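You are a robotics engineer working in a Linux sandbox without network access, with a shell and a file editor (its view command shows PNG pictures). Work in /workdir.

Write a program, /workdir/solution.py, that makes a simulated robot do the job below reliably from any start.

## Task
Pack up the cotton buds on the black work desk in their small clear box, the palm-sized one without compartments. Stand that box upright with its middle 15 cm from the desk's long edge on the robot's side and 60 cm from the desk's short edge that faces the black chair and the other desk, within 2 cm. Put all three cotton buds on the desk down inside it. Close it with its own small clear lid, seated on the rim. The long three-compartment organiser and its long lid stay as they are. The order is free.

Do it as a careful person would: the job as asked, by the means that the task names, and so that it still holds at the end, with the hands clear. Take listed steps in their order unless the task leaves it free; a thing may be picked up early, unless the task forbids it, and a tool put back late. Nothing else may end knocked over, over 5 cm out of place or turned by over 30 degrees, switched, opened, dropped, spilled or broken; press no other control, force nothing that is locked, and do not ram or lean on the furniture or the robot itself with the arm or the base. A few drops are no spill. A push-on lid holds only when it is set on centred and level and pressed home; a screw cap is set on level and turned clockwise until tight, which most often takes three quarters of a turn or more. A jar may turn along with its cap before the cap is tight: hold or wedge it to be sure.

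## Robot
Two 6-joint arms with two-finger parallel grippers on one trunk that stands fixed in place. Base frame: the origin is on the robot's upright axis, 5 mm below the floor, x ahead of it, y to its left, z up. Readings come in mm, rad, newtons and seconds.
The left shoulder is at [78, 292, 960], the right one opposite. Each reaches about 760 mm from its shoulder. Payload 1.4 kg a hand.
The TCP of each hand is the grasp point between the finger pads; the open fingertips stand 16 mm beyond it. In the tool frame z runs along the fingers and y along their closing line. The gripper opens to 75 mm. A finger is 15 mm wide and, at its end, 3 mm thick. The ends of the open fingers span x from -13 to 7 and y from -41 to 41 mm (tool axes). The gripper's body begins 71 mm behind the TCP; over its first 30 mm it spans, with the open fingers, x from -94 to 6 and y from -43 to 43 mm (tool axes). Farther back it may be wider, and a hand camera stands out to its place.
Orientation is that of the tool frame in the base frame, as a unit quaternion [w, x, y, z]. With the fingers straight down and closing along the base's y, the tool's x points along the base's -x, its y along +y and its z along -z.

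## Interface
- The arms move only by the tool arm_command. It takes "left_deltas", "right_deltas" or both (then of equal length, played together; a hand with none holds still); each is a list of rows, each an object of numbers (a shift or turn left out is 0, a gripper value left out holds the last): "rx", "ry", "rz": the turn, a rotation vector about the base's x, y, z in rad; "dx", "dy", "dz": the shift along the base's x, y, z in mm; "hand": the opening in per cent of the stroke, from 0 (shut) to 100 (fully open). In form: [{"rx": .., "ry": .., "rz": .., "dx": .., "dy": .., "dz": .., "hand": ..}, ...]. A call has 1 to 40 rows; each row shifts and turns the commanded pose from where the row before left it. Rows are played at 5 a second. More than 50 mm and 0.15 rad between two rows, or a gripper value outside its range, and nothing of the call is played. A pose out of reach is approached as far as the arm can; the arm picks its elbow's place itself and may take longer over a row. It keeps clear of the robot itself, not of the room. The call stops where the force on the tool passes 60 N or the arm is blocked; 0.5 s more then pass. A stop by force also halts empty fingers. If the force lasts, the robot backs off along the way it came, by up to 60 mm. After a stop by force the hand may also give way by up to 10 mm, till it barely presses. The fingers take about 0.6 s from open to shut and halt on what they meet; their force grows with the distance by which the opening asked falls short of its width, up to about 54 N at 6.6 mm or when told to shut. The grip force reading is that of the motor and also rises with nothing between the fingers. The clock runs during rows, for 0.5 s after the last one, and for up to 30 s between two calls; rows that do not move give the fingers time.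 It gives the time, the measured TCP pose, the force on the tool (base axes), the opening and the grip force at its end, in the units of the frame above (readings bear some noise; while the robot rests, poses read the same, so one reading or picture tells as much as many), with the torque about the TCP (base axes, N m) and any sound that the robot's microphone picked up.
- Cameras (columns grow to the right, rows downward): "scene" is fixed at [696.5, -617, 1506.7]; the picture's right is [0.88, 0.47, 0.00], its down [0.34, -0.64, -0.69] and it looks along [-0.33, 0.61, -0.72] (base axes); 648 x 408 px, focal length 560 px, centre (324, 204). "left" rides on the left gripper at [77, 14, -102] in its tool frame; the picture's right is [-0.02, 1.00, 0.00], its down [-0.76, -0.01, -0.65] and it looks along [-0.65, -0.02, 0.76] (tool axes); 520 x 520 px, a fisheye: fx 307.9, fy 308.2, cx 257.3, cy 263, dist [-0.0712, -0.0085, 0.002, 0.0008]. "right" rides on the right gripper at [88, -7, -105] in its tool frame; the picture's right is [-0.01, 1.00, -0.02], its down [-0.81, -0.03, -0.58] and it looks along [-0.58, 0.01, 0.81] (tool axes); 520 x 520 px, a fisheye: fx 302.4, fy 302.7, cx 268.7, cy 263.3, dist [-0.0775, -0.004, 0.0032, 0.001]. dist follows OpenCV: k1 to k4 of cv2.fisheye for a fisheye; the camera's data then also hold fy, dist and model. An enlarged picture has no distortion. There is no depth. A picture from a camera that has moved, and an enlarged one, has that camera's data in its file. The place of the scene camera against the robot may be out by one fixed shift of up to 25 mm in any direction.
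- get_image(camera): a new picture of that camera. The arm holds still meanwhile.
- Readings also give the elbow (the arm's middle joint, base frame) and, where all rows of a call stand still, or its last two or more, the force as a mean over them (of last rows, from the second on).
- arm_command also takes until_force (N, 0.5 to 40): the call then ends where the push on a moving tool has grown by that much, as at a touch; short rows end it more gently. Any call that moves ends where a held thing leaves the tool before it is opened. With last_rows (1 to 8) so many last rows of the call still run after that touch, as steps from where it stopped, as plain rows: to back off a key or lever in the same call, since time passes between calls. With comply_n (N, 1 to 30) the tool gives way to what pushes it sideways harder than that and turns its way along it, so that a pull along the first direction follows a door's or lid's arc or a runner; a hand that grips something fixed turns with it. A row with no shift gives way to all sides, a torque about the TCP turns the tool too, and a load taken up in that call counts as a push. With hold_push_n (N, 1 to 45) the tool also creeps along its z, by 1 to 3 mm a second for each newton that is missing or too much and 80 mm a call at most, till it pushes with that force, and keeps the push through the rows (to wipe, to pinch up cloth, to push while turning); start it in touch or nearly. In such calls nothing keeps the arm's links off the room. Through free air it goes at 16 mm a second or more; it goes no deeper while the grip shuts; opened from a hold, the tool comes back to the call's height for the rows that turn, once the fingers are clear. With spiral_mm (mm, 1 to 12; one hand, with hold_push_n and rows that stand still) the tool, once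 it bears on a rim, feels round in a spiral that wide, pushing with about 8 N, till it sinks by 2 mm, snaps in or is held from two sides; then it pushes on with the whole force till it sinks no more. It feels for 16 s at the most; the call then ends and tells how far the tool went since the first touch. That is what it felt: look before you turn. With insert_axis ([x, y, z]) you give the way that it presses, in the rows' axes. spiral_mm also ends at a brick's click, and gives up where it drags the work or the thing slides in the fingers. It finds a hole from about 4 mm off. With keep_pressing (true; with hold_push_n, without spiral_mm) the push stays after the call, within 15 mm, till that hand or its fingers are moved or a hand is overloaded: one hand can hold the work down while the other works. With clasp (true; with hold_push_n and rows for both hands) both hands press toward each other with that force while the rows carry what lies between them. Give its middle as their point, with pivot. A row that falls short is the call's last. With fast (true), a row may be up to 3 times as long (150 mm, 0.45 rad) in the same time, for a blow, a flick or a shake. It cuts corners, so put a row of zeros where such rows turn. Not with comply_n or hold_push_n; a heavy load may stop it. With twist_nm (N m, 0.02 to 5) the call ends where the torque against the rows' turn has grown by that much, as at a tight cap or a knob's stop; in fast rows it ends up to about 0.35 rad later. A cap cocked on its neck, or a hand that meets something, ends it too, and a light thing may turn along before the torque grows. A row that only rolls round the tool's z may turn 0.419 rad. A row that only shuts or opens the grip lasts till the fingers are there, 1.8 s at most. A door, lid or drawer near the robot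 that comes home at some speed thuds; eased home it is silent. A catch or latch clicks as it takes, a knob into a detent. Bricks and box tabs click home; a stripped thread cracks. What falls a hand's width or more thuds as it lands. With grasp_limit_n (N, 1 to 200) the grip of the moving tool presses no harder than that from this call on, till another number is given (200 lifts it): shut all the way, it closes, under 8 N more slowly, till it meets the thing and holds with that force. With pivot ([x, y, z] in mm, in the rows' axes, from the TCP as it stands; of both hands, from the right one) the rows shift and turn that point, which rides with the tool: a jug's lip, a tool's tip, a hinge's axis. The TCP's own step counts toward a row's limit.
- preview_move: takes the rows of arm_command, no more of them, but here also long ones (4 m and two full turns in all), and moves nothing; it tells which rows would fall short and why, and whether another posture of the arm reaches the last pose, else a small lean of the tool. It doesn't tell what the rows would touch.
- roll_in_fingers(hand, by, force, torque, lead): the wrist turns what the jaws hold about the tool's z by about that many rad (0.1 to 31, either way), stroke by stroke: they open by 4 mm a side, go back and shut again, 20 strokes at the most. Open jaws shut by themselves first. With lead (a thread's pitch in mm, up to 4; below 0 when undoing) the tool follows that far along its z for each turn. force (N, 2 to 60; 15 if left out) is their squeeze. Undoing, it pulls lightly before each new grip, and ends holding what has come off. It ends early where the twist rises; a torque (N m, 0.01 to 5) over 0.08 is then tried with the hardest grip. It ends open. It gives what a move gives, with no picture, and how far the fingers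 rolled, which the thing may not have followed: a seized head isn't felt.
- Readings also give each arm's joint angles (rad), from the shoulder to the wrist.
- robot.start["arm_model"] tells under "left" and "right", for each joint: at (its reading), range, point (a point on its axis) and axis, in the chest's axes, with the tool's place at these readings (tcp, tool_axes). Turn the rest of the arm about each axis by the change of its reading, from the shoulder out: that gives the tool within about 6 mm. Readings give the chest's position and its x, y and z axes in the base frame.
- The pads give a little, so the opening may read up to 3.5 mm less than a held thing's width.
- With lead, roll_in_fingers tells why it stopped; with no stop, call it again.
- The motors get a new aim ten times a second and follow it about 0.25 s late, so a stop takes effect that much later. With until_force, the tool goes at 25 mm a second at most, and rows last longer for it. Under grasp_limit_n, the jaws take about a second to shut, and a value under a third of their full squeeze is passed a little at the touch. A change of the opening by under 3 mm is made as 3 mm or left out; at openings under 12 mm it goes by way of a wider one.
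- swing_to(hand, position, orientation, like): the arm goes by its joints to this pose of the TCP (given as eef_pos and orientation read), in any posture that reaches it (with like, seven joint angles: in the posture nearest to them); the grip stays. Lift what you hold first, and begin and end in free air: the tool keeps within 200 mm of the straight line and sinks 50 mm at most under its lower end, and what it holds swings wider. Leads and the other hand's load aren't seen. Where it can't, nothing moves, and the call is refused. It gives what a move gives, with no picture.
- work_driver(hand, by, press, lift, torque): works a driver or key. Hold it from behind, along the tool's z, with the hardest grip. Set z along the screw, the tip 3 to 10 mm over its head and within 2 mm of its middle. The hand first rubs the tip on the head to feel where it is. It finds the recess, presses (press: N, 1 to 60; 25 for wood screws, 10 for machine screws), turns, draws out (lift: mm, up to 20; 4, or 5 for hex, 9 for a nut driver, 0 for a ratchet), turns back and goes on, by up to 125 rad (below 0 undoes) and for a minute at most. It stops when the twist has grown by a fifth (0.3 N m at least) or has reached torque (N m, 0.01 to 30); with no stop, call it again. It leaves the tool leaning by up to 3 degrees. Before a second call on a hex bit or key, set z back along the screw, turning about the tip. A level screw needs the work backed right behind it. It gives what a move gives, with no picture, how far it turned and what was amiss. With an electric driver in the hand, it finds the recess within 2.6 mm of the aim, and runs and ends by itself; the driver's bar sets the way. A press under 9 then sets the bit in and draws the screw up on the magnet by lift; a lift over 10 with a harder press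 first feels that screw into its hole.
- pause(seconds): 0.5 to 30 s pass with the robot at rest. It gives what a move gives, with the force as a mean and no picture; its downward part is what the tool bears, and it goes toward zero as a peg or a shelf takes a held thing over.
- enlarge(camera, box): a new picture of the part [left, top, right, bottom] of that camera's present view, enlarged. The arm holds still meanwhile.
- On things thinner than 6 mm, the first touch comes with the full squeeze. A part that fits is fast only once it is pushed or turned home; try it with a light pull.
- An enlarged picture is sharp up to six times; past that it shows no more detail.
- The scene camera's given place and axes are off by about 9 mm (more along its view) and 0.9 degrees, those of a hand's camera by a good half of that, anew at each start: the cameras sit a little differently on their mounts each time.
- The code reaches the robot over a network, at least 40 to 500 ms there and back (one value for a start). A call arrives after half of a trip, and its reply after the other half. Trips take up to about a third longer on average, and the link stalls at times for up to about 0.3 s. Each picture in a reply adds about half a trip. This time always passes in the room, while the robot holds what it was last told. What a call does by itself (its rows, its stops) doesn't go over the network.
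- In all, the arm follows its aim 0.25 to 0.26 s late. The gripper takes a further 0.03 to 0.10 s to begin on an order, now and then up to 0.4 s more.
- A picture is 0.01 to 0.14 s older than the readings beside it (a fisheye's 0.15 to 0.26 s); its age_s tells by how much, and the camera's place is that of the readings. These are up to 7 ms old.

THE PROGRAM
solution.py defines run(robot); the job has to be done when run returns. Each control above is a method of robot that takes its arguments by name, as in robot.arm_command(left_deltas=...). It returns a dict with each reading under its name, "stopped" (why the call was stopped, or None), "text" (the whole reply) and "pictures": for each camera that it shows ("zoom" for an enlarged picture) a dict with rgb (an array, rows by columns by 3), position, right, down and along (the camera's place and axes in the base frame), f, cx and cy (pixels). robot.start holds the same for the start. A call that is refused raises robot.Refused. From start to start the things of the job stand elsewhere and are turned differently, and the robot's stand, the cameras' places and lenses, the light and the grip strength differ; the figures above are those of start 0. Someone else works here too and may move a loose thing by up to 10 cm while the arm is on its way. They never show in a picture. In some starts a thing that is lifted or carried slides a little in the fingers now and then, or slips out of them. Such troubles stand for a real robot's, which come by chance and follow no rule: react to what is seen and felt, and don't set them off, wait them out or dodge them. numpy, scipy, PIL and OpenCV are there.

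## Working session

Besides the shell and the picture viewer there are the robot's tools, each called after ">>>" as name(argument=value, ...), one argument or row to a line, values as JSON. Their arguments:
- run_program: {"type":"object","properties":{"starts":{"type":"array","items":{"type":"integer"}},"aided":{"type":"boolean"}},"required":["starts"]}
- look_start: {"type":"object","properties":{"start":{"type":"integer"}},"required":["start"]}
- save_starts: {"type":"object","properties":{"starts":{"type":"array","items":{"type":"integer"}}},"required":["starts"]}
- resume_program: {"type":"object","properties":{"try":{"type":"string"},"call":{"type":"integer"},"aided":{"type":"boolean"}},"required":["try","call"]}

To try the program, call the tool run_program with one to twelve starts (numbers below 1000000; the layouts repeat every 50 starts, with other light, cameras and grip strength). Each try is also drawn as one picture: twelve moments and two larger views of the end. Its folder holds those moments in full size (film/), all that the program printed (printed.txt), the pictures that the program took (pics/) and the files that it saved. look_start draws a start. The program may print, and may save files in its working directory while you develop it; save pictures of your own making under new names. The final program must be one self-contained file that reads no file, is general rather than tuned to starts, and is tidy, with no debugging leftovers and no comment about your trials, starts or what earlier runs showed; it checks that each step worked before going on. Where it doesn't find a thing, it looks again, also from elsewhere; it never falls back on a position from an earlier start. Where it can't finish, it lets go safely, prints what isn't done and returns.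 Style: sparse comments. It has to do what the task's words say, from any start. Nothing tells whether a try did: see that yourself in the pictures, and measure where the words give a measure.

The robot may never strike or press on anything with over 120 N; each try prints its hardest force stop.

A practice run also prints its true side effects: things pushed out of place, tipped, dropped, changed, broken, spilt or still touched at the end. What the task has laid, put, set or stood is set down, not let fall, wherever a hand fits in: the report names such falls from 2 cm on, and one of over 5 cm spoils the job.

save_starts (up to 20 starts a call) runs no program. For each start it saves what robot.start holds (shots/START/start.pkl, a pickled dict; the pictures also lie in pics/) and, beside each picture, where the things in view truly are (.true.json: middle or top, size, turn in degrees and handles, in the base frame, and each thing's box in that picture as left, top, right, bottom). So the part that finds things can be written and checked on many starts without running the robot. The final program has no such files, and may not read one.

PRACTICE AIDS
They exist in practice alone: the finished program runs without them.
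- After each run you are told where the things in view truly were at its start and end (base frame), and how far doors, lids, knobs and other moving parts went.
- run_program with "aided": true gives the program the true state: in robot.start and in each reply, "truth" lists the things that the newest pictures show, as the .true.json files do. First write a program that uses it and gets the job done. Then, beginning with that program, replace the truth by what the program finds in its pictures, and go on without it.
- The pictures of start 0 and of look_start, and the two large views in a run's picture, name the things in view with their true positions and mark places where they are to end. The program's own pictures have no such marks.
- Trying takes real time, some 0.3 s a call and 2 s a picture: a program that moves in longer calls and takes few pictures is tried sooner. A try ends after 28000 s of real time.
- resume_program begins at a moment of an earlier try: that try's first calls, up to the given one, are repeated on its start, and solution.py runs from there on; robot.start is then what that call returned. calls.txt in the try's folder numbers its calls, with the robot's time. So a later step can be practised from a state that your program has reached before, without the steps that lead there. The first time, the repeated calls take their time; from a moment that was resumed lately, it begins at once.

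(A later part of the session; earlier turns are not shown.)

```bash
cd /workdir && cat dev/world.py
```

```text
from arm import *  #dev


WORK_ZONE = np.array([(240., -480.), (800., 520.)])
LOOKOUTS = [(450, -250), (450, 0), (450, 250), (620, -150), (620, 100), (600, 330)]
ROLLS = (0., 1.4, -1.4)
TRIM = 3.  # The long edge's wood-coloured trim looks like the floor.
GOAL = (150. - TRIM, 600., 0.)
FLOOR, SEATED = 4., 15.


class World:
    """What is known about the desk and the things on it, and how to look for them."""

    def __init__(self, robot):
        self.belief = Belief()
        self.belief.set('desk', 750., [15])
        self.belief.set('corner', (330, -550, 0), (100, 200, 0.1))
        self.arms = self.left, self.right = [Arm(robot, self.belief, name) for name in ('left', 'right')]
        self.scene = Scene(robot, self.belief)
        self.studied, self.buds, self.packed, self.misses = [], [], [], 0
        self.lid_lifted, self.lid_rest = False, np.eye(4)

    @property
    def desk(self):
        return self.belief['desk'][0]

    @property
    def lid_raised(self):
        return self.lid_rest[2, 3] > 0

    def place(self, name):
        x, y, yaw = self.belief[name]
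        return flat(x, y, self.desk, yaw) @ (self.lid_rest if name == 'lid' else np.eye(4))

    def assume(self, shell, T, doubt=30.):
        self.belief.set(shell.name, (*T[:2, 3], yaw_of(T)), (doubt, doubt, doubt / 60))

    def nearest(self, P):
        return min(self.arms, key=lambda arm: arm.distance(P))

    def move(self, arm, T, opening=None, within=None):
        """Moves an empty hand clear over all things, with the other arm out of the way."""
        (self.left if arm is self.right else self.right).park()
        far = np.linalg.norm(T[:2, 3] - arm.pose[:2, 3]) > 200
        arm.go(T, self.desk + (130 if far else 65), opening, within)

    def peer(self, P, distance, roll=0., arm=None):
        """Brings a hand camera over P and returns its arm, or None if that is out of reach."""
        arm = arm or self.nearest(P)
        T = arm.vantage(np.array([P[0], P[1], self.desk]), distance, roll)
        if T is None:
            return None
        self.move(arm, T, STROKE)
        return arm

    def overview(self):
        """The fixed camera, with the arms out of its view and its pose corrected by the open box."""
        for arm in self.arms:
            arm.park()
        if self.studied and not self.lid_lifted:
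            self.sight(self.scene, BOX, 55)
        return self.scene

    def lookouts(self, near=None):
        """Yields one camera after another, each set to see a part of the desk."""
        for roll in ROLLS[:2] if near is not None else ():
            if arm := self.peer(near, 320, roll):
                yield arm
        yield self.overview()
        for roll, P in product(ROLLS, np.array(LOOKOUTS)):
            if arm := self.peer(P, 330, roll):
                yield arm

    def chart(self, camera, z, step):
        view = camera.look()
        radius = 1000 if camera is self.scene else 330
        return Map(view, z, *np.clip([view.eye[:2] - radius, view.eye[:2] + radius], *WORK_ZONE), step)

    def take_in(self, camera, shell, view, T, info, score):
        """Corrects the belief with the pose T that was fitted in the view, unless the two disagree."""
        floor = np.diag(np.square([.25, .25, .4, .005, .005, .003])) * max(1, 1 + 30 * (0.7 - score)) ** 2
        root = np.linalg.cholesky(inv(inv(info + 1e-6 * np.eye(6)) + floor)).T
        back = inv(T) @ view.T
        return self.belief.update(camera.states + [shell.name, 'desk'],
                                  lambda: root @ untwist(back @ inv(camera.eye()) @ self.place(shell.name)), 5)

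    def recognise_loose_lid(self, view, T, reach):
        """Fits of a lid that may lie on the desk at T, lie on the box or lean on it, likeliest first."""
        def rank(fit):
            x, y, z = apply(inv(box), fit[0][:3, 3])
            just_the_box = np.hypot(x, y) < 15 and (z < 6 or fit[0][2, 2] < 0.985)
            return fit[2] + 0.15 * (12 < z < 22) - 0.3 * just_the_box
        box = self.place('box')
        to_box = (box - T)[:3, 3]
        near = BOX.gap(box, [T[:3, 3]]) < 90
        starts = [(T, 0.05), (shifted(T, (SEATED + 1) * UP), 0.2 if near else 0.05)]
        if near and np.linalg.norm(to_box) > 35:
            starts.append((shifted(T, 10 * UP, 0.3 * np.cross(unit(to_box), UP)), 0.1))
        return sorted((fit for S, slant in starts for fit in recognise(view, LID, S, reach, slant)), key=rank)[::-1]

    def sight(self, camera, shell, reach=15., unknown=False):
        """Looks for the shell within reach (mm) of its believed place and corrects the belief."""
        T = self.place(shell.name)
        view = camera.look(apply(T, shell.points), reach + 6)
        if view is None:
            return False
        on_desk = flat(*T[:2, 3], self.desk, yaw_of(T))
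        loose = shell is LID and self.lid_lifted
        fits = self.recognise_loose_lid(view, on_desk, reach) if loose else recognise(view, shell, on_desk, reach)
        if not fits:
            dbg('see', camera.name, shell.name, 'NOT')
            return False
        S, info, score = fits[0]
        rest = inv(flat(*S[:2, 3], self.desk, yaw_of(S))) @ S
        raised = loose and rest[2, 3] > 6
        dbg('see', camera.name, shell.name, score, (S - T)[:2, 3], untwist(rest)[2:5] * (1, 57, 57))
        if shell is LID and is_speckled(view, S):
            return False
        if (unknown or loose) and not raised and not tells_apart(view, shell, S, score):
            return False
        if shell is LID:
            self.lid_rest = rest if raised else np.eye(4)
        if raised or S[:2, 0] @ T[:2, 0] < 0 or not self.take_in(camera, shell, view, S, info, score):
            dbg('   moved', self.belief.misfit)
            self.assume(shell, S)
            if not raised and not self.take_in(camera, shell, view, S, info, score):
                self.assume(shell, T)
                return False
        dbg('   misfit', self.belief.misfit, 'err', err(self, shell))
        return True

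    def inspect(self, shell, distance, reach, arm=None, unknown=False):
        """Tries to sight the shell from several sides; returns the arm that looked at it, or None."""
        P = self.place(shell.name)[:3, 3]
        arm = arm or self.nearest(P)
        if any(self.peer(P, distance, roll, arm) and self.sight(arm, shell, reach, unknown) for roll in ROLLS):
            return arm
        # On shiny ground the flat lid may show only from the fixed camera's side.
        return arm if shell is LID and self.sight(self.overview(), shell, reach, True) else None

    def find(self, shell):
        """Searches the desk for the shell till a closer look confirms it."""
        near = self.place(shell.name)[:3, 3] if shell.name in self.belief else None
        refuted = []
        for camera in self.lookouts(near):
            for score, T in match_shell(self.chart(camera, self.desk, 2.5), shell, 4):
                dbg('cand', camera.name, shell.name, score, T[:2, 3], np.degrees(yaw_of(T)))
                if score > 0.5 and sum(np.linalg.norm(T[:2, 3] - P) < 35 for P in refuted) < 2:
                    self.assume(shell, T, 50)
                    if self.inspect(shell, 280, 55, unknown=True):
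                        return
                    refuted.append(T[:2, 3])
        raise GiveUp(f'the {shell.name} was not found')

    def locate(self, shell, arm=None):
        """Takes a close look at the shell, after a search if it is gone. Returns the arm that looks at it."""
        if seer := self.inspect(shell, 190, 22, arm):
            return seer
        self.find(shell)
        if seer := self.inspect(shell, 190, 22) or self.inspect(shell, 280, 22):
            return seer
        raise Setback(f'the {shell.name} was lost from sight')

    def study(self, arm, shell):
        """Sees the shell from several sides, which also calibrates the arm."""
        views = zip((0., 1.2, -1.2, 0.), (260, 200, 200, 170), (50, 30, 30, 15))
        return sum(bool(self.peer(self.place(shell.name)[:3, 3], distance, roll, arm)) and self.sight(arm, shell, reach)
                   for roll, distance, reach in views) >= 2

    def sight_edge(self, arm, view, axis, P, reach):
        """Takes in the desk's long (axis 0) or short (1) edge, if it shows within reach of where it is expected."""
        m = Map(view, self.desk, P[:2] - 120 - reach, P[:2] + 120 + reach, 2.)
        local = apply(inv(self.place('corner')), m.P)
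        allowed = abs(local[..., axis]) < reach
        if axis:
            allowed &= abs(local[..., 0] - 120) < 110
        points = find_edge(m, axis, allowed)
        if points is None:
            dbg('no edge', axis)
            return False
        rays = (points - view.eye) @ view.T[:3, :3]

        def residual():
            eye = inv(self.place('corner')) @ arm.eye()
            d = rays @ eye[:3, :3].T
            return (eye[axis, 3] - d[:, axis] * eye[2, 3] / d[:, 2]) / 2
        ok = self.belief.update(arm.states + ['corner', 'desk'], residual, 5)
        dbg('edge', axis, ok, self.belief.misfit, 'goal err', err(self, None))
        return ok

    def measure_desk(self):
        """Finds the desk's corner on the chair's side, then its edges abreast of the goal."""
        arm = self.right
        for y, roll in product((-470, -580, -360), ROLLS):
            P = np.array([380., y])
            if self.peer(P, 330, roll, arm):
                view = arm.look()
                if self.sight_edge(arm, view, 0, P, 130) and self.sight_edge(arm, view, 1, P, 200):
                    break
        else:
            raise GiveUp("the desk's corner was not found")
        for axis, spot in ((1, (GOAL[0], 0, 0)), (0, (0, GOAL[1] - 100, 0))):
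            P = apply(self.place('corner'), spot)
            if not any(self.peer(P, 220, roll, arm) and self.sight_edge(arm, arm.look(), axis, P, 50) for roll in ROLLS):
                raise GiveUp("the desk's edges could not be measured")

    @property
    def goal(self):
        return apply(self.place('corner'), GOAL)

    def sight_bud(self, camera, T, reach):
        """Pose of the loose bud within reach (mm) of T, or None."""
        T = flat(*T[:2, 3], self.desk + 2, yaw_of(T))
        view = camera.look(apply(T, BUD_ENDS), reach + 22)
        if view is None:
            return None
        m = Map(view, T[2, 3], T[:2, 3] - 60 - reach, T[:2, 3] + 60 + reach, 1.5)
        guesses = sorted((S for _, S in match_buds(m, 3)), key=lambda S: np.linalg.norm(S - T))
        fits = (fit_bud(view, S) for S in guesses + [T])
        alone = (S for S, score in fits if score > 0.3)
        crowded = (spanning(ends) for S in guesses[:1] for ends, whole in buds_around(view, S) if whole)
        bud = next((S for S in chain(alone, crowded) if BOX.gap(self.place('box'), [S[:3, 3]]) > 0), None)
        dbg('bud', camera.name, None if bud is None else buderr(apply(bud, BUD_ENDS)))
        return bud

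    def find_buds(self, count, near=None):
        """Searches till that many buds are known to lie outside the box."""
        def is_new(T):
            return all(np.linalg.norm((T - B)[:2, 3]) > (30 if abs(T[:2, 0] @ B[:2, 0]) > 0.95 else 12) for B in self.buds)
        for camera in self.lookouts(near):
            for score, T in match_buds(self.chart(camera, self.desk + 2, 1.5)):
                if score > 0.25 and is_new(T) and BOX.gap(self.place('box'), [T[:3, 3]]) > 0:
                    dbg('budcand', score, T[:2, 3])
                    T = self.sight_bud(camera, T, 8)
                    if T is not None and is_new(T):
                        self.buds.append(T)
                    if len(self.buds) >= count:
                        return

    def look_inside(self, arm):
        """Poses, in the box's frame, of the buds in it. An end is up on the rim if it seems to lie beyond a wall,
        or if it is the near end of a foreshortened bud."""
        box, buds = self.place('box'), []
        view = arm.look(apply(box, BOX.points), 10)
        for ends, _ in buds_around(view, shifted(box, (FLOOR + 2) * UP)):
            ends, eye = apply(inv(box), ends), apply(inv(box), view.eye)
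            on_rim = np.any(abs(ends[:, :2]) > BOX.size[:2] / 2 - 0.5, axis=1, keepdims=True)
            if not on_rim.any() and np.linalg.norm(ends[1] - ends[0]) < BUD_LENGTH - 2 - self.misses / 2:
                on_rim[np.argmin(np.linalg.norm(ends - eye, axis=1))] = True
            buds.append(spanning(ends + on_rim * (eye - ends) * (BOX.size[2] - FLOOR) / (eye[2] - FLOOR)))
        return [T for T in buds if BOX.gap(np.eye(4), [T[:3, 3]]) == 0][:3]

    def count_packed(self, arm=None):
        """Looks into the box and notes the buds that lie down in it. Returns those that lean on its rim."""
        arm = self.locate(BOX, arm)
        buds = self.look_inside(arm)
        for roll in ROLLS[1:]:
            if len(buds) < len(self.packed) and self.peer(self.place('box')[:3, 3], 190, roll, arm) and self.sight(arm, BOX):
                buds = max(buds, self.look_inside(arm), key=len)
        self.packed = [self.place('box') @ T for T in buds if T[2, 3] < FLOOR + 5]
        dbg('PACKED', len(self.packed), len(buds), [np.r_[T[:3, 3], yaw_of(T)] for T in buds]); show('cotton bud', 'cotton bud box')
        return [self.place('box') @ T for T in buds if T[2, 3] >= FLOOR + 5]

    def lie_of_lid(self, arm):
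        """Whether the lid lies level on its seat, and the ends and long sides toward which it slopes down."""
        seen = [self.place('lid') for roll in ROLLS
                if self.peer(self.place('lid')[:3, 3], 190, roll, arm) and self.sight(arm, LID, 6) and self.lid_raised]
        if not seen:
            raise Setback('the lid was lost from sight')
        normal, middle = np.median(seen, axis=0)[:3, 2:].T
        slope = np.median([np.ptp(apply(T, LID.footprint)[:, 2]) for T in seen])
        self.assume(LID, frame(seen[-1][:3, :3], middle), 3)
        ground = flat(*middle[:2], self.desk, yaw_of(seen[-1]))
        self.lid_rest = inv(ground) @ frame(rot(np.cross(UP, normal)) @ ground[:3, :3], middle)
        dbg('LIE', slope, self.lid_rest[2, 3], normal * 57)
        ends, sides = ([d for d in (axis, -axis) if d @ normal > 0.03] for axis in ground[:3, :2].T)
        seated = len(seen) > 1 and slope < 2.6 and self.lid_rest[2, 3] < SEATED + 3.5 and not ends + sides
        return seated, ends, sides
```

```bash
cd /workdir && cat dev/geo.py dev/vis.py
```

```text
import re
from contextlib import suppress
from itertools import chain, islice, product

import numpy as np
import cv2
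from scipy import ndimage
from scipy.spatial.transform import Rotation

UP = np.array([0., 0., 1.])
inv = np.linalg.inv


def unit(v):
    return v / np.linalg.norm(v, axis=-1, keepdims=True)


def rot(v):
    return Rotation.from_rotvec(v).as_matrix()


def rotvec(R):
    return Rotation.from_matrix(R).as_rotvec()


def frame(R=np.eye(3), p=(0, 0, 0)):
    T = np.eye(4)
    T[:3, :3], T[:3, 3] = R, p
    return T


def flat(x, y, z, yaw):
    return frame(rot(UP * yaw), (x, y, z))


def twist(v):
    return frame(rot(v[3:]), v[:3])


def untwist(T):
    return np.r_[T[:3, 3], rotvec(T[:3, :3])]


def apply(T, P):
    return np.asarray(P, float) @ T[:3, :3].T + T[:3, 3]


def yaw_of(T):
    return np.arctan2(T[1, 0], T[0, 0])
from geo import *  #dev


def camera_frame(pic):
    u, _, vt = np.linalg.svd(np.column_stack([pic['right'], pic['down'], pic['along']]))
    return frame(u @ vt, pic['position'])


class View:
    """A picture and the pose T of the camera that took it."""

    def __init__(self, pic, T):
        self.pic, self.T = pic, T
        self.rgb = np.asarray(pic['rgb'], np.float32)
        self.grey = self.rgb.mean(axis=2)
        self.fisheye = pic.get('model') == 'fisheye'
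        self.focal = np.array([pic['f'], pic.get('fy', pic['f'])])
        self.centre = np.array([pic['cx'], pic['cy']])

    @property
    def eye(self):
        return self.T[:3, 3]

    def _bend(self, angle):
        return angle * np.polyval(list(self.pic['dist'][::-1]) + [1], angle ** 2)

    def project(self, P):
        c = (np.asarray(P, float) - self.eye) @ self.T[:3, :3]
        xy, z = c[..., :2], c[..., 2:]
        if self.fisheye:
            r = np.linalg.norm(xy, axis=-1, keepdims=True) + 1e-9
            xy = xy / r * self._bend(np.minimum(np.arctan2(r, z), 1.4))
        else:
            xy = xy / np.maximum(z, 1e-3)
        return xy * self.focal + self.centre

    def rays(self, uv):
        xy = (np.asarray(uv, float) - self.centre) / self.focal
        r = np.linalg.norm(xy, axis=-1, keepdims=True) + 1e-9
        angles = np.linspace(0, 1.4, 400)
        a = np.interp(r, self._bend(angles), angles) if self.fisheye else np.arctan(r)
        return np.concatenate([xy / r * np.sin(a), np.cos(a)], axis=-1) @ self.T[:3, :3].T

    def inside(self, uv, margin=2):
        h, w = self.grey.shape
        ok = np.all((uv >= margin) & (uv <= np.array([w, h]) - 1 - margin), axis=-1)
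        if self.fisheye:
            ok &= np.linalg.norm((uv - self.centre) / self.focal, axis=-1) < 0.9
        return ok

    def pixel_mm(self, P):
        return np.linalg.norm(P - self.eye) / self.focal[0]

    def sample(self, P, image, blur_mm=0.):
        """Picture values at a 2-D grid of points, and which of them are in sight."""
        uv = self.project(P)
        sigma = blur_mm / self.pixel_mm(P.reshape(-1, 3).mean(axis=0))
        if sigma > 0.5:
            image = cv2.GaussianBlur(image, (0, 0), sigma)
        pix = np.clip(uv, -9, 9999).astype(np.float32)
        values = cv2.remap(image, pix, None, cv2.INTER_LINEAR, borderMode=cv2.BORDER_REPLICATE)
        return values, self.inside(uv)


def ring(length, width, radius, z):
    points = []
    for k, (sx, sy) in enumerate(((1, 1), (-1, 1), (-1, -1), (1, -1))):
        a = (k + np.linspace(0, 1, 5)) * np.pi / 2
        points.append(np.c_[sx * (length / 2 - radius) + radius * np.cos(a),
                            sy * (width / 2 - radius) + radius * np.sin(a), np.full(5, z)])
    return np.vstack(points)


class Shell:
    """Outer shape of the box or lid: rounded rectangles stacked over the middle of its foot."""

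    def __init__(self, name, size, rings):
        self.name, self.size = name, np.array(size, float)
        self.points = np.vstack([ring(*r) for r in rings])
        self.footprint = np.array(list(product(*np.linspace(-self.size[:2], self.size[:2], 7).T / 2, [0])))

    def gap(self, T, points):
        """Level distance from the shell at T to the nearest of the points."""
        outside = abs(apply(inv(T), points)[:, :2]) - self.size[:2] / 2
        return np.linalg.norm(np.maximum(outside, 0), axis=1).min(initial=999)


BOX = Shell('box', (88, 60, 20), [(85.6, 57.6, 2.8, 0), (88, 60, 4, 1.2), (88, 60, 4, 18.8), (85.6, 57.6, 2.8, 20)])
LID = Shell('lid', (95, 67, 9), [(92.7, 64.9, 4.2, 0), (94.7, 66.9, 5.2, 0.7), (94.7, 66.9, 5.2, 6.3),
                                 (93.1, 65.3, 4.4, 8.2), (89.4, 61.6, 2.5, 9)])


def mate(shell):
    return LID if shell is BOX else BOX


def outline(shell, T, eye, spacing=1.5):
    """Points on the silhouette as seen from eye, with its tangents and outward normals."""
    P = apply(T, shell.points)
    w = unit(P.mean(axis=0) - eye)
    u = unit(np.cross(w, T[:3, 0] + 0.3 * T[:3, 1]))
    rel = (P - eye) @ np.column_stack([u, np.cross(w, u), w])
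    hull = P[cv2.convexHull(np.float32(1e3 * rel[:, :2] / rel[:, 2:]), returnPoints=False)[:, 0]]
    hull = np.vstack([hull, hull[:1]])
    arc = np.r_[0, np.cumsum(np.linalg.norm(np.diff(hull, axis=0), axis=1))]
    s = np.arange(spacing / 2, arc[-1], spacing)
    k = np.searchsorted(arc, s) - 1
    tangent = unit(hull[k + 1] - hull[k])
    X = hull[k] + tangent * (s - arc[k])[:, None]
    normal = unit(np.cross(tangent, X - eye))
    return X, tangent, normal * np.sign(np.sum(normal * (X - P.mean(axis=0)), axis=1))[:, None]


class Map:
    """A picture laid flat on the plane at height z; rows run along y, columns along x."""

    def __init__(self, view, z, lo, hi, step):
        self.view, self.z, self.lo, self.step = view, z, np.array(lo, float), step
        x, y = np.meshgrid(np.arange(lo[0], hi[0], step), np.arange(lo[1], hi[1], step))
        self.P = np.dstack([x, y, np.full_like(x, z, float)])
        self.rgb, self.valid = view.sample(self.P, view.rgb, 0.45 * step)
        self.grey = self.rgb.mean(axis=2)

    def at(self, image, xy):
        pix = ((xy - self.lo) / self.step).astype(np.float32)
        return cv2.remap(image, pix, None, cv2.INTER_LINEAR)


def stroke(length, angle):
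    """Kernel that averages along a line through its middle."""
    n = int(length / 2) + 2
    x, y = np.meshgrid(np.arange(-n, n + 1.), np.arange(-n, n + 1.))
    along, across = x * np.cos(angle) + y * np.sin(angle), y * np.cos(angle) - x * np.sin(angle)
    k = np.clip(1 - abs(across), 0, 1) * np.clip(length / 2 - abs(along), 0, 1)
    return np.float32(k / k.sum())


def peaks(score, radius, count, least):
    rows, cols = np.nonzero((score == ndimage.maximum_filter(score, int(2 * radius) + 1)) & (score > least))
    order = np.argsort(-score[rows, cols])[:count]
    return list(zip(rows[order], cols[order]))


def match_shell(m, shell, count=3, yaws=np.radians(np.arange(0, 180, 3))):
    """Rough poses at which all four sides of the shell lie on edges of the map, best first."""
    level = np.log(cv2.GaussianBlur(m.grey, (0, 0), 0.8) + 15)
    gx, gy = (cv2.Sobel(level, cv2.CV_32F, a, 1 - a, scale=1 / 8) for a in (1, 0))
    known = cv2.erode(np.uint8(m.valid), np.ones((5, 5))) > 0
    strength = np.hypot(gx, gy) + 1e-6
    weight = np.tanh(strength / 0.03)
    eye, xy = m.view.eye, m.P[..., :2]
    lift = (eye[2] - m.z) / (eye[2] - m.z - shell.size[2] + 0.5)
    best, best_yaw = np.zeros_like(gx), np.zeros_like(gx)
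    for yaw in yaws:
        sides = []
        for k in range(4):
            a = yaw + k * np.pi / 2
            n = np.array([np.cos(a), np.sin(a)])
            inward = -(gx * n[0] + gy * n[1]) / strength
            edge = np.where(known, weight * inward ** 8 * np.where(inward > 0, 1, 0.4), 0.2).astype(np.float32)
            line = cv2.filter2D(edge, -1, stroke((shell.size[1 - k % 2] - 8) / m.step, a + np.pi / 2))
            foot = xy + n * (shell.size[k % 2] / 2 - 0.5)
            top = eye[:2] + (foot - eye[:2]) * lift
            sides.append(m.at(line, np.where(((top - foot) @ n > 0)[..., None], top, foot)))
        score = np.prod(np.maximum(sides, 0) + 0.1, axis=0) ** 0.25 - 0.1
        best_yaw[score > best] = yaw
        best = np.maximum(best, score)
    return [(best[p], flat(*m.P[p], best_yaw[p])) for p in peaks(best * m.valid, 12 / m.step, count, 0.25)]


def edge_evidence(view, X, tangent, normal, reach):
    """For each silhouette point: how much each offset along its normal looks like the outermost edge."""
    pixel = view.pixel_mm(X.mean(axis=0))
    sigma = max(0.3, 0.7 * pixel)
    ds = sigma / 3
    s = np.arange(-reach - 1, reach + 4, ds)
    P = X[:, None] + s[:, None] * normal[:, None]
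    runs = [view.sample(P + t * tangent[:, None], view.grey, 0.2) for t in np.linspace(-1.2, 1.2, 7)]
    level = np.log(np.mean([r[0] for r in runs], axis=0) + 15)
    seen = runs[3][1][:, abs(s) < reach + 1].all(axis=1)
    rise = -ndimage.gaussian_filter1d(level, 3, axis=1, order=1, mode='nearest') * 7.5
    rise = np.where(rise > 0, rise, -0.5 * rise)
    gap, span = 9, max(3, int(2.5 / ds))
    beyond = ndimage.maximum_filter1d(rise, span, axis=1, mode='nearest')
    beyond = ndimage.shift(beyond, (0, -gap - span // 2), order=0, mode='nearest')
    crest = rise / (ndimage.maximum_filter1d(rise, 9, axis=1) + 1e-6)
    evidence = np.tanh(rise / 0.06) * crest ** 4 / (1 + (beyond / 0.07) ** 2)
    keep = abs(s) <= reach
    return s[keep], evidence[:, keep], seen


def fit_shell(view, shell, T, spread):
    """Refines the pose T on the silhouette. Returns it with its information matrix and a score in 0..1."""
    prior = np.diag(1 / np.square(spread, dtype=float))
    start, pixel = T, view.pixel_mm(T[:3, 3])
    for width in (2.5, 1.6, 1.0, 0.6, 0.4, 0.3):
        width = max(width, 0.6 * pixel)
        X, tangent, normal = outline(shell, T, view.eye)
        s, evidence, seen = edge_evidence(view, X, tangent, normal, 1 + 2.5 * width)
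        n, r = normal @ T[:3, :3], apply(inv(T), X)
        A = np.c_[n, np.cross(r, n)]
        away, step = untwist(inv(start) @ T), np.zeros(6)
        for _ in range(8):
            like = evidence * np.exp(-0.5 * ((s - (A @ step)[:, None]) / width) ** 2)
            support = like.max(axis=1) * seen
            offset = (like ** 2 @ s) / (np.sum(like ** 2, axis=1) + 1e-12)
            w = support / (8 * width ** 2)
            info = A.T @ (A * w[:, None])
            step = np.linalg.solve(info + prior, A.T @ (w * offset) - prior @ away)
        T = T @ twist(step)
    fit_shell.dbg = X, normal, offset - A @ step, support, seen
    return T, info, support.sum() / max(seen.sum(), 0.7 * len(seen))


def recognise(view, shell, T, reach, slant=0.05):
    """The convincing fits of the shell within reach (mm) of T, best first. A wide reach takes in all turns."""
    half = np.full(2, 65. + reach)
    m = Map(View(view.pic, inv(T) @ view.T), 0, -half, half, 2.)
    yaws = np.radians(np.arange(-90, 90, 3) if reach > 20 else np.arange(-12, 13, 3))
    fits, spread = [], (8, 8, 5, slant, slant, .1)
    for match, S in match_shell(m, shell, 2, yaws) + [(0., np.eye(4))]:
        fit = fit_shell(view, shell, fit_shell(view, shell, T @ S, spread)[0], spread)
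        dbg('   fit', match, fit[2])
        if fit[2] + 0.55 * max(0, match - 0.6) > 0.58:
            fits.append(fit)
    return sorted(fits, key=lambda fit: -fit[2])


def shows_rim(view, T):
    """Whether the thin bright line of an open box's rim runs round the box pose T."""
    s, ridges = np.arange(-3.6, 3.7, 0.2), []
    for k in range(4):
        x, y = np.meshgrid(BOX.size[k % 2] / 2 - 1.2 + s, np.linspace(-0.4, 0.4, 120) * BOX.size[1 - k % 2])
        grey, _ = view.sample(apply(T @ flat(0, 0, BOX.size[2], k * np.pi / 2), np.dstack([x, y, 0 * x])), view.grey, 0.2)
        level = np.log(grey.reshape(6, 20, -1).mean(axis=1) + 15)
        sides = np.maximum(level[:, s < -1.3].mean(axis=1), level[:, s > 1.3].mean(axis=1))
        ridges.append(level[:, abs(s) < 1].max(axis=1) - sides)
    dbg('   rim', np.median(ridges))
    return np.median(ridges) > 0.06


def tells_apart(view, shell, T, score):
    """Whether both its rim and its silhouette say that the thing at T is this shell and not the other."""
    rival, _, rival_score = (recognise(view, mate(shell), T, 10) or [(T, None, 0.)])[0]
    dbg('   rival', rival_score)
    return rival_score < score + 0.02 and shows_rim(view, T if shell is BOX else rival) == (shell is BOX)


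def is_speckled(view, T):
    """Whether dark specks cover the flat thing at T, as on a printed sheet or a filled pouch."""
    grey, _ = view.sample(apply(T, np.dstack(np.meshgrid(np.arange(-32, 32, .5), np.arange(-20, 20, .5), 0.))), view.grey, 0.5)
    specks = cv2.morphologyEx(np.log(grey + 15), cv2.MORPH_BLACKHAT, np.ones((11, 11)))
    return np.median(specks.reshape(5, 16, 8, 16).max(axis=(1, 3))) > 0.2


BUD_LENGTH, STICK = 73., 48.
BUD_ENDS = np.array([(-BUD_LENGTH / 2, 0, 0), (BUD_LENGTH / 2, 0, 0)])


def match_buds(m, count=6):
    """Rough poses of bright, thin strokes as long as a bud, best first."""
    level = np.log(m.grey + 25)
    width = 2 * int(5 / m.step) + 1
    disc = cv2.getStructuringElement(cv2.MORPH_ELLIPSE, (width, width))
    ridge = np.tanh(cv2.morphologyEx(level, cv2.MORPH_TOPHAT, disc) / 0.6) * m.valid
    xy = m.P[..., :2]
    best, best_yaw = np.zeros_like(ridge), np.zeros_like(ridge)
    for yaw in np.radians(np.arange(0, 180, 3)):
        u = np.array([np.cos(yaw), np.sin(yaw)])
        line = cv2.filter2D(ridge, -1, stroke(14 / m.step, yaw))
        on = np.min([m.at(line, xy + u * s) for s in (-26, -13, 0, 13, 26)], axis=0)
        past = np.mean([m.at(line, xy + u * s) for s in (-52, 52)], axis=0)
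        beside = np.mean([m.at(line, xy + u * s + u[::-1] * (-t, t)) for s in (-13, 13) for t in (-6, 6)], axis=0)
        score = on - 0.7 * past - beside
        best_yaw[score > best] = yaw
        best = np.maximum(best, score)
    return [(best[p], flat(*m.P[p], best_yaw[p])) for p in peaks(best, 12 / m.step, count, 0.12)]


def patch(view, T, s, t):
    """Brightness and warmth of colour on T's plane, at s along its x (columns) and t along its y (rows)."""
    rgb, seen = view.sample(apply(T, np.dstack(np.meshgrid(s, t, 0.))), view.rgb)
    rgb = cv2.GaussianBlur(rgb, (0, 0), 1.5)
    return rgb.mean(axis=2), np.log((rgb[..., 0] + 15) / (rgb[..., 2] + 15)), seen


def over_ground(strip):
    return np.maximum(strip - np.maximum(np.median(strip[:8], axis=0), np.median(strip[-8:], axis=0)), 0)


def run_through(mask, k):
    labels, _ = ndimage.label(ndimage.binary_closing(mask, np.ones(7)))
    return (labels == labels[k]) & (labels > 0)


def fit_bud(view, T):
    """Pose of the bud that lies near T, on T's plane, and a score in 0..1 for its looks."""
    s, t = np.arange(-58, 58, 0.25), np.arange(-7, 7.1, 0.25)
    for _ in range(3):
        grey, warmth, seen = patch(view, T, s, t)
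        excess = over_ground(np.sqrt(grey))
        height = excess[abs(t) < 4].max(axis=0)
        typical = np.median(height[abs(s) < 25])
        run = run_through(height > 0.33 * typical, len(s) // 2)
        if typical < 0.6 or run.sum() < 160:
            return T, 0.
        mass = np.maximum(excess - 0.4 * height, 0)[:, run] + 1e-9
        slope, offset = np.polyfit(s[run], t @ mass / mass.sum(axis=0), 1)
        a, b = s[run][[0, -1]]
        T = T @ flat((a + b) / 2, offset + slope * (a + b) / 2, 0, np.arctan(slope))
    if not seen[len(t) // 2, (s > a - 2) & (s < b + 2)].all():
        return T, 0.
    width, core = excess.sum(axis=0) / (height + 1e-6), warmth[abs(t) < 0.8].mean(axis=0)
    heads, stick = [abs(s - c) < 2.5 for c in (a + 6.5, b - 6.5)], abs(s - (a + b) / 2) < 15
    thicker = min(width[h].mean() for h in heads) / np.median(width[stick])
    paler = np.median(core[stick]) - max(core[h].mean() for h in heads)
    fit_bud.dbg = b - a, thicker, paler, typical
    marks = (1.4 - abs(b - a - BUD_LENGTH - 2) / 12, (thicker - 1) / 0.3, 0.4 + paler / 0.1)
    return T, float(np.prod(np.clip(marks, 0, 1)))


def head_steps(view, T, s):
    """How sharply, at s along T's x, pale cotton turns into darker and warmer wood (above 0) or back (below 0)."""
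    grey, warmth, _ = patch(view, T, s, (-0.4, 0., 0.4))
    cues = np.mean([warmth, warmth - np.log(grey + 15) / 2, 0 * grey], axis=1)
    return np.median(ndimage.correlate1d(cues, np.repeat((-1, 1), 12) / 12), axis=0)


def bud_offset(view, T):
    """How far along T's x a bud's near head lies from where it would at T, or None without a bud."""
    s = np.arange(-46, -9, 0.25)
    steps = head_steps(view, T, s)
    dbg('   stick', steps.max())
    return s[steps.argmax()] + STICK / 2 - 0.8 if steps.max() > 0.07 else None


def wooden_lines(view, T):
    """Yields poses along the thin, wood-coloured lines around T on its plane, strongest first."""
    s, t = np.arange(-38, 38, 0.3), np.arange(-28, 28, 0.3)
    _, warmth, _ = patch(view, T, s, t)
    narrow = cv2.morphologyEx(warmth, cv2.MORPH_TOPHAT, np.ones((25, 25)))
    left = wood = np.dstack(np.meshgrid(s, t))[np.minimum(warmth - np.median(warmth), narrow) > 0.08]
    for _ in range(6):
        votes = []
        for yaw in np.radians(np.arange(-90, 90, 1.5)):
            counts = np.histogram(left @ (-np.sin(yaw), np.cos(yaw)), 260, (-39, 39))[0]
            counts = np.convolve(counts, np.hanning(13) ** 0.5, 'same')
            votes.append((counts.max(), yaw, 0.3 * counts.argmax() - 38.85))
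        count, yaw, offset = max(votes)
        if count < 450:
            return
        along, across = rot(UP * yaw)[:2, :2].T
        middle = np.percentile(wood[abs(wood @ across - offset) < 1.5] @ along, (4, 96)).mean()
        yield T @ flat(*(middle * along + offset * across), 0, yaw)
        left = left[abs(left @ across - offset) > 2]


def buds_around(view, T):
    """The buds around T on its plane, however close together they lie: their ends, and whether both heads show."""
    s, found = np.arange(-42, 42, 0.25), []
    for line in wooden_lines(view, T):
        steps = head_steps(view, line, s)
        a, b = np.argmax(steps * (s < -9)), np.argmin(steps * (s > 9))
        middle, size = (s[a] + s[b]) / 2, (s[b] - s[a]) / STICK
        whole = min(steps[a], -steps[b]) > 0.06 and abs(size - 1) < 0.17
        dbg('   wood', steps[a], steps[b], size)
        if not whole:
            middle, size = s[a] + STICK / 2 if steps[a] > -steps[b] else s[b] - STICK / 2, 1
        if whole or max(steps[a], -steps[b]) > 0.1:
            found.append((apply(line, size * BUD_ENDS + (middle, 0, 0)), whole))
    return found


def spanning(ends):
    """Pose of the bud between the two points."""
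    x, y, z = unit(ends[1] - ends[0])
    return flat(*ends.mean(axis=0), np.arctan2(y, x)) @ frame(rot((0, -np.arcsin(z), 0)))


def find_tip(view, near):
    """Pixel of the end of the dark finger that is expected at near (view and near in the tool's frame)."""
    grey = cv2.GaussianBlur(view.grey, (0, 0), 1.5)
    dark = np.percentile(grey, 4)
    pixel = view.pixel_mm(near)
    size = 2 * int(0.6 / pixel) + 1
    outward = unit(np.diff(view.project([near, near + UP]), axis=0)[0])
    tips = []
    for factor in (1.4, 1.7, 2.0):
        mask = cv2.morphologyEx(np.uint8(grey < dark * factor + 3), cv2.MORPH_OPEN,
                                cv2.getStructuringElement(cv2.MORPH_ELLIPSE, (size, size)))
        labels, count = ndimage.label(mask)
        if not count:
            continue
        pix = np.argwhere(labels == 1 + np.argmax(np.bincount(labels.ravel())[1:]))[:, ::-1]
        reach = pix @ outward
        end = pix[reach > reach.max() - 1 / pixel].mean(axis=0)
        tips.append(end + outward * (reach.max() - end @ outward))
    return np.median(tips, axis=0) if tips else None


def find_edge(m, axis, allowed):
    """Two points on the straight border where, going up the axis (0: x, 1: y), the wood-coloured floor
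    gives way to the grey desk. Only the allowed part of the map counts."""
    smooth = cv2.GaussianBlur(m.rgb, (0, 0), 0.7)
    warmth = np.log((smooth[..., 0] + 4) / (smooth[..., 2] + 4))
    warm = np.clip((warmth - np.percentile(warmth[m.valid], 25) - 0.08) / 0.2, 0, 1)
    warm, valid, allowed, P = (np.moveaxis(a, 1 - axis, 1) for a in (warm, m.valid, allowed, m.P))
    n = int(16 / m.step)
    step = ndimage.correlate1d(warm, np.r_[np.ones(n), -np.ones(n)] / n, axis=1)
    step *= ndimage.minimum_filter1d(valid, 2 * n, axis=1, mode='constant') & allowed
    rows, cols = np.nonzero((step > 0.55) & (step == ndimage.maximum_filter1d(step, 2 * n, axis=1)))
    if len(rows) * m.step < 80:
        return None
    votes = [np.bincount(np.int32((cols - s * rows + 200) / 2)) for s in np.arange(-0.2, 0.2, 0.005)]
    k = np.argmax([v.max() for v in votes])
    line = (0.005 * k - 0.2, 2 * np.argmax(votes[k]) - 199)
    for tolerance in (2.5, 1.5):
        on = abs(cols - np.polyval(line, rows)) < tolerance
        line = np.polyfit(rows[on], cols[on], 1)
    if on.sum() * m.step < 80:
        return None
    ends = np.percentile(rows[on], (10, 90))
    across = np.eye(3)[axis] * m.step
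    return np.array([P[int(r), 0] + across * (np.polyval(line, int(r)) - 0.5) for r in ends])
```

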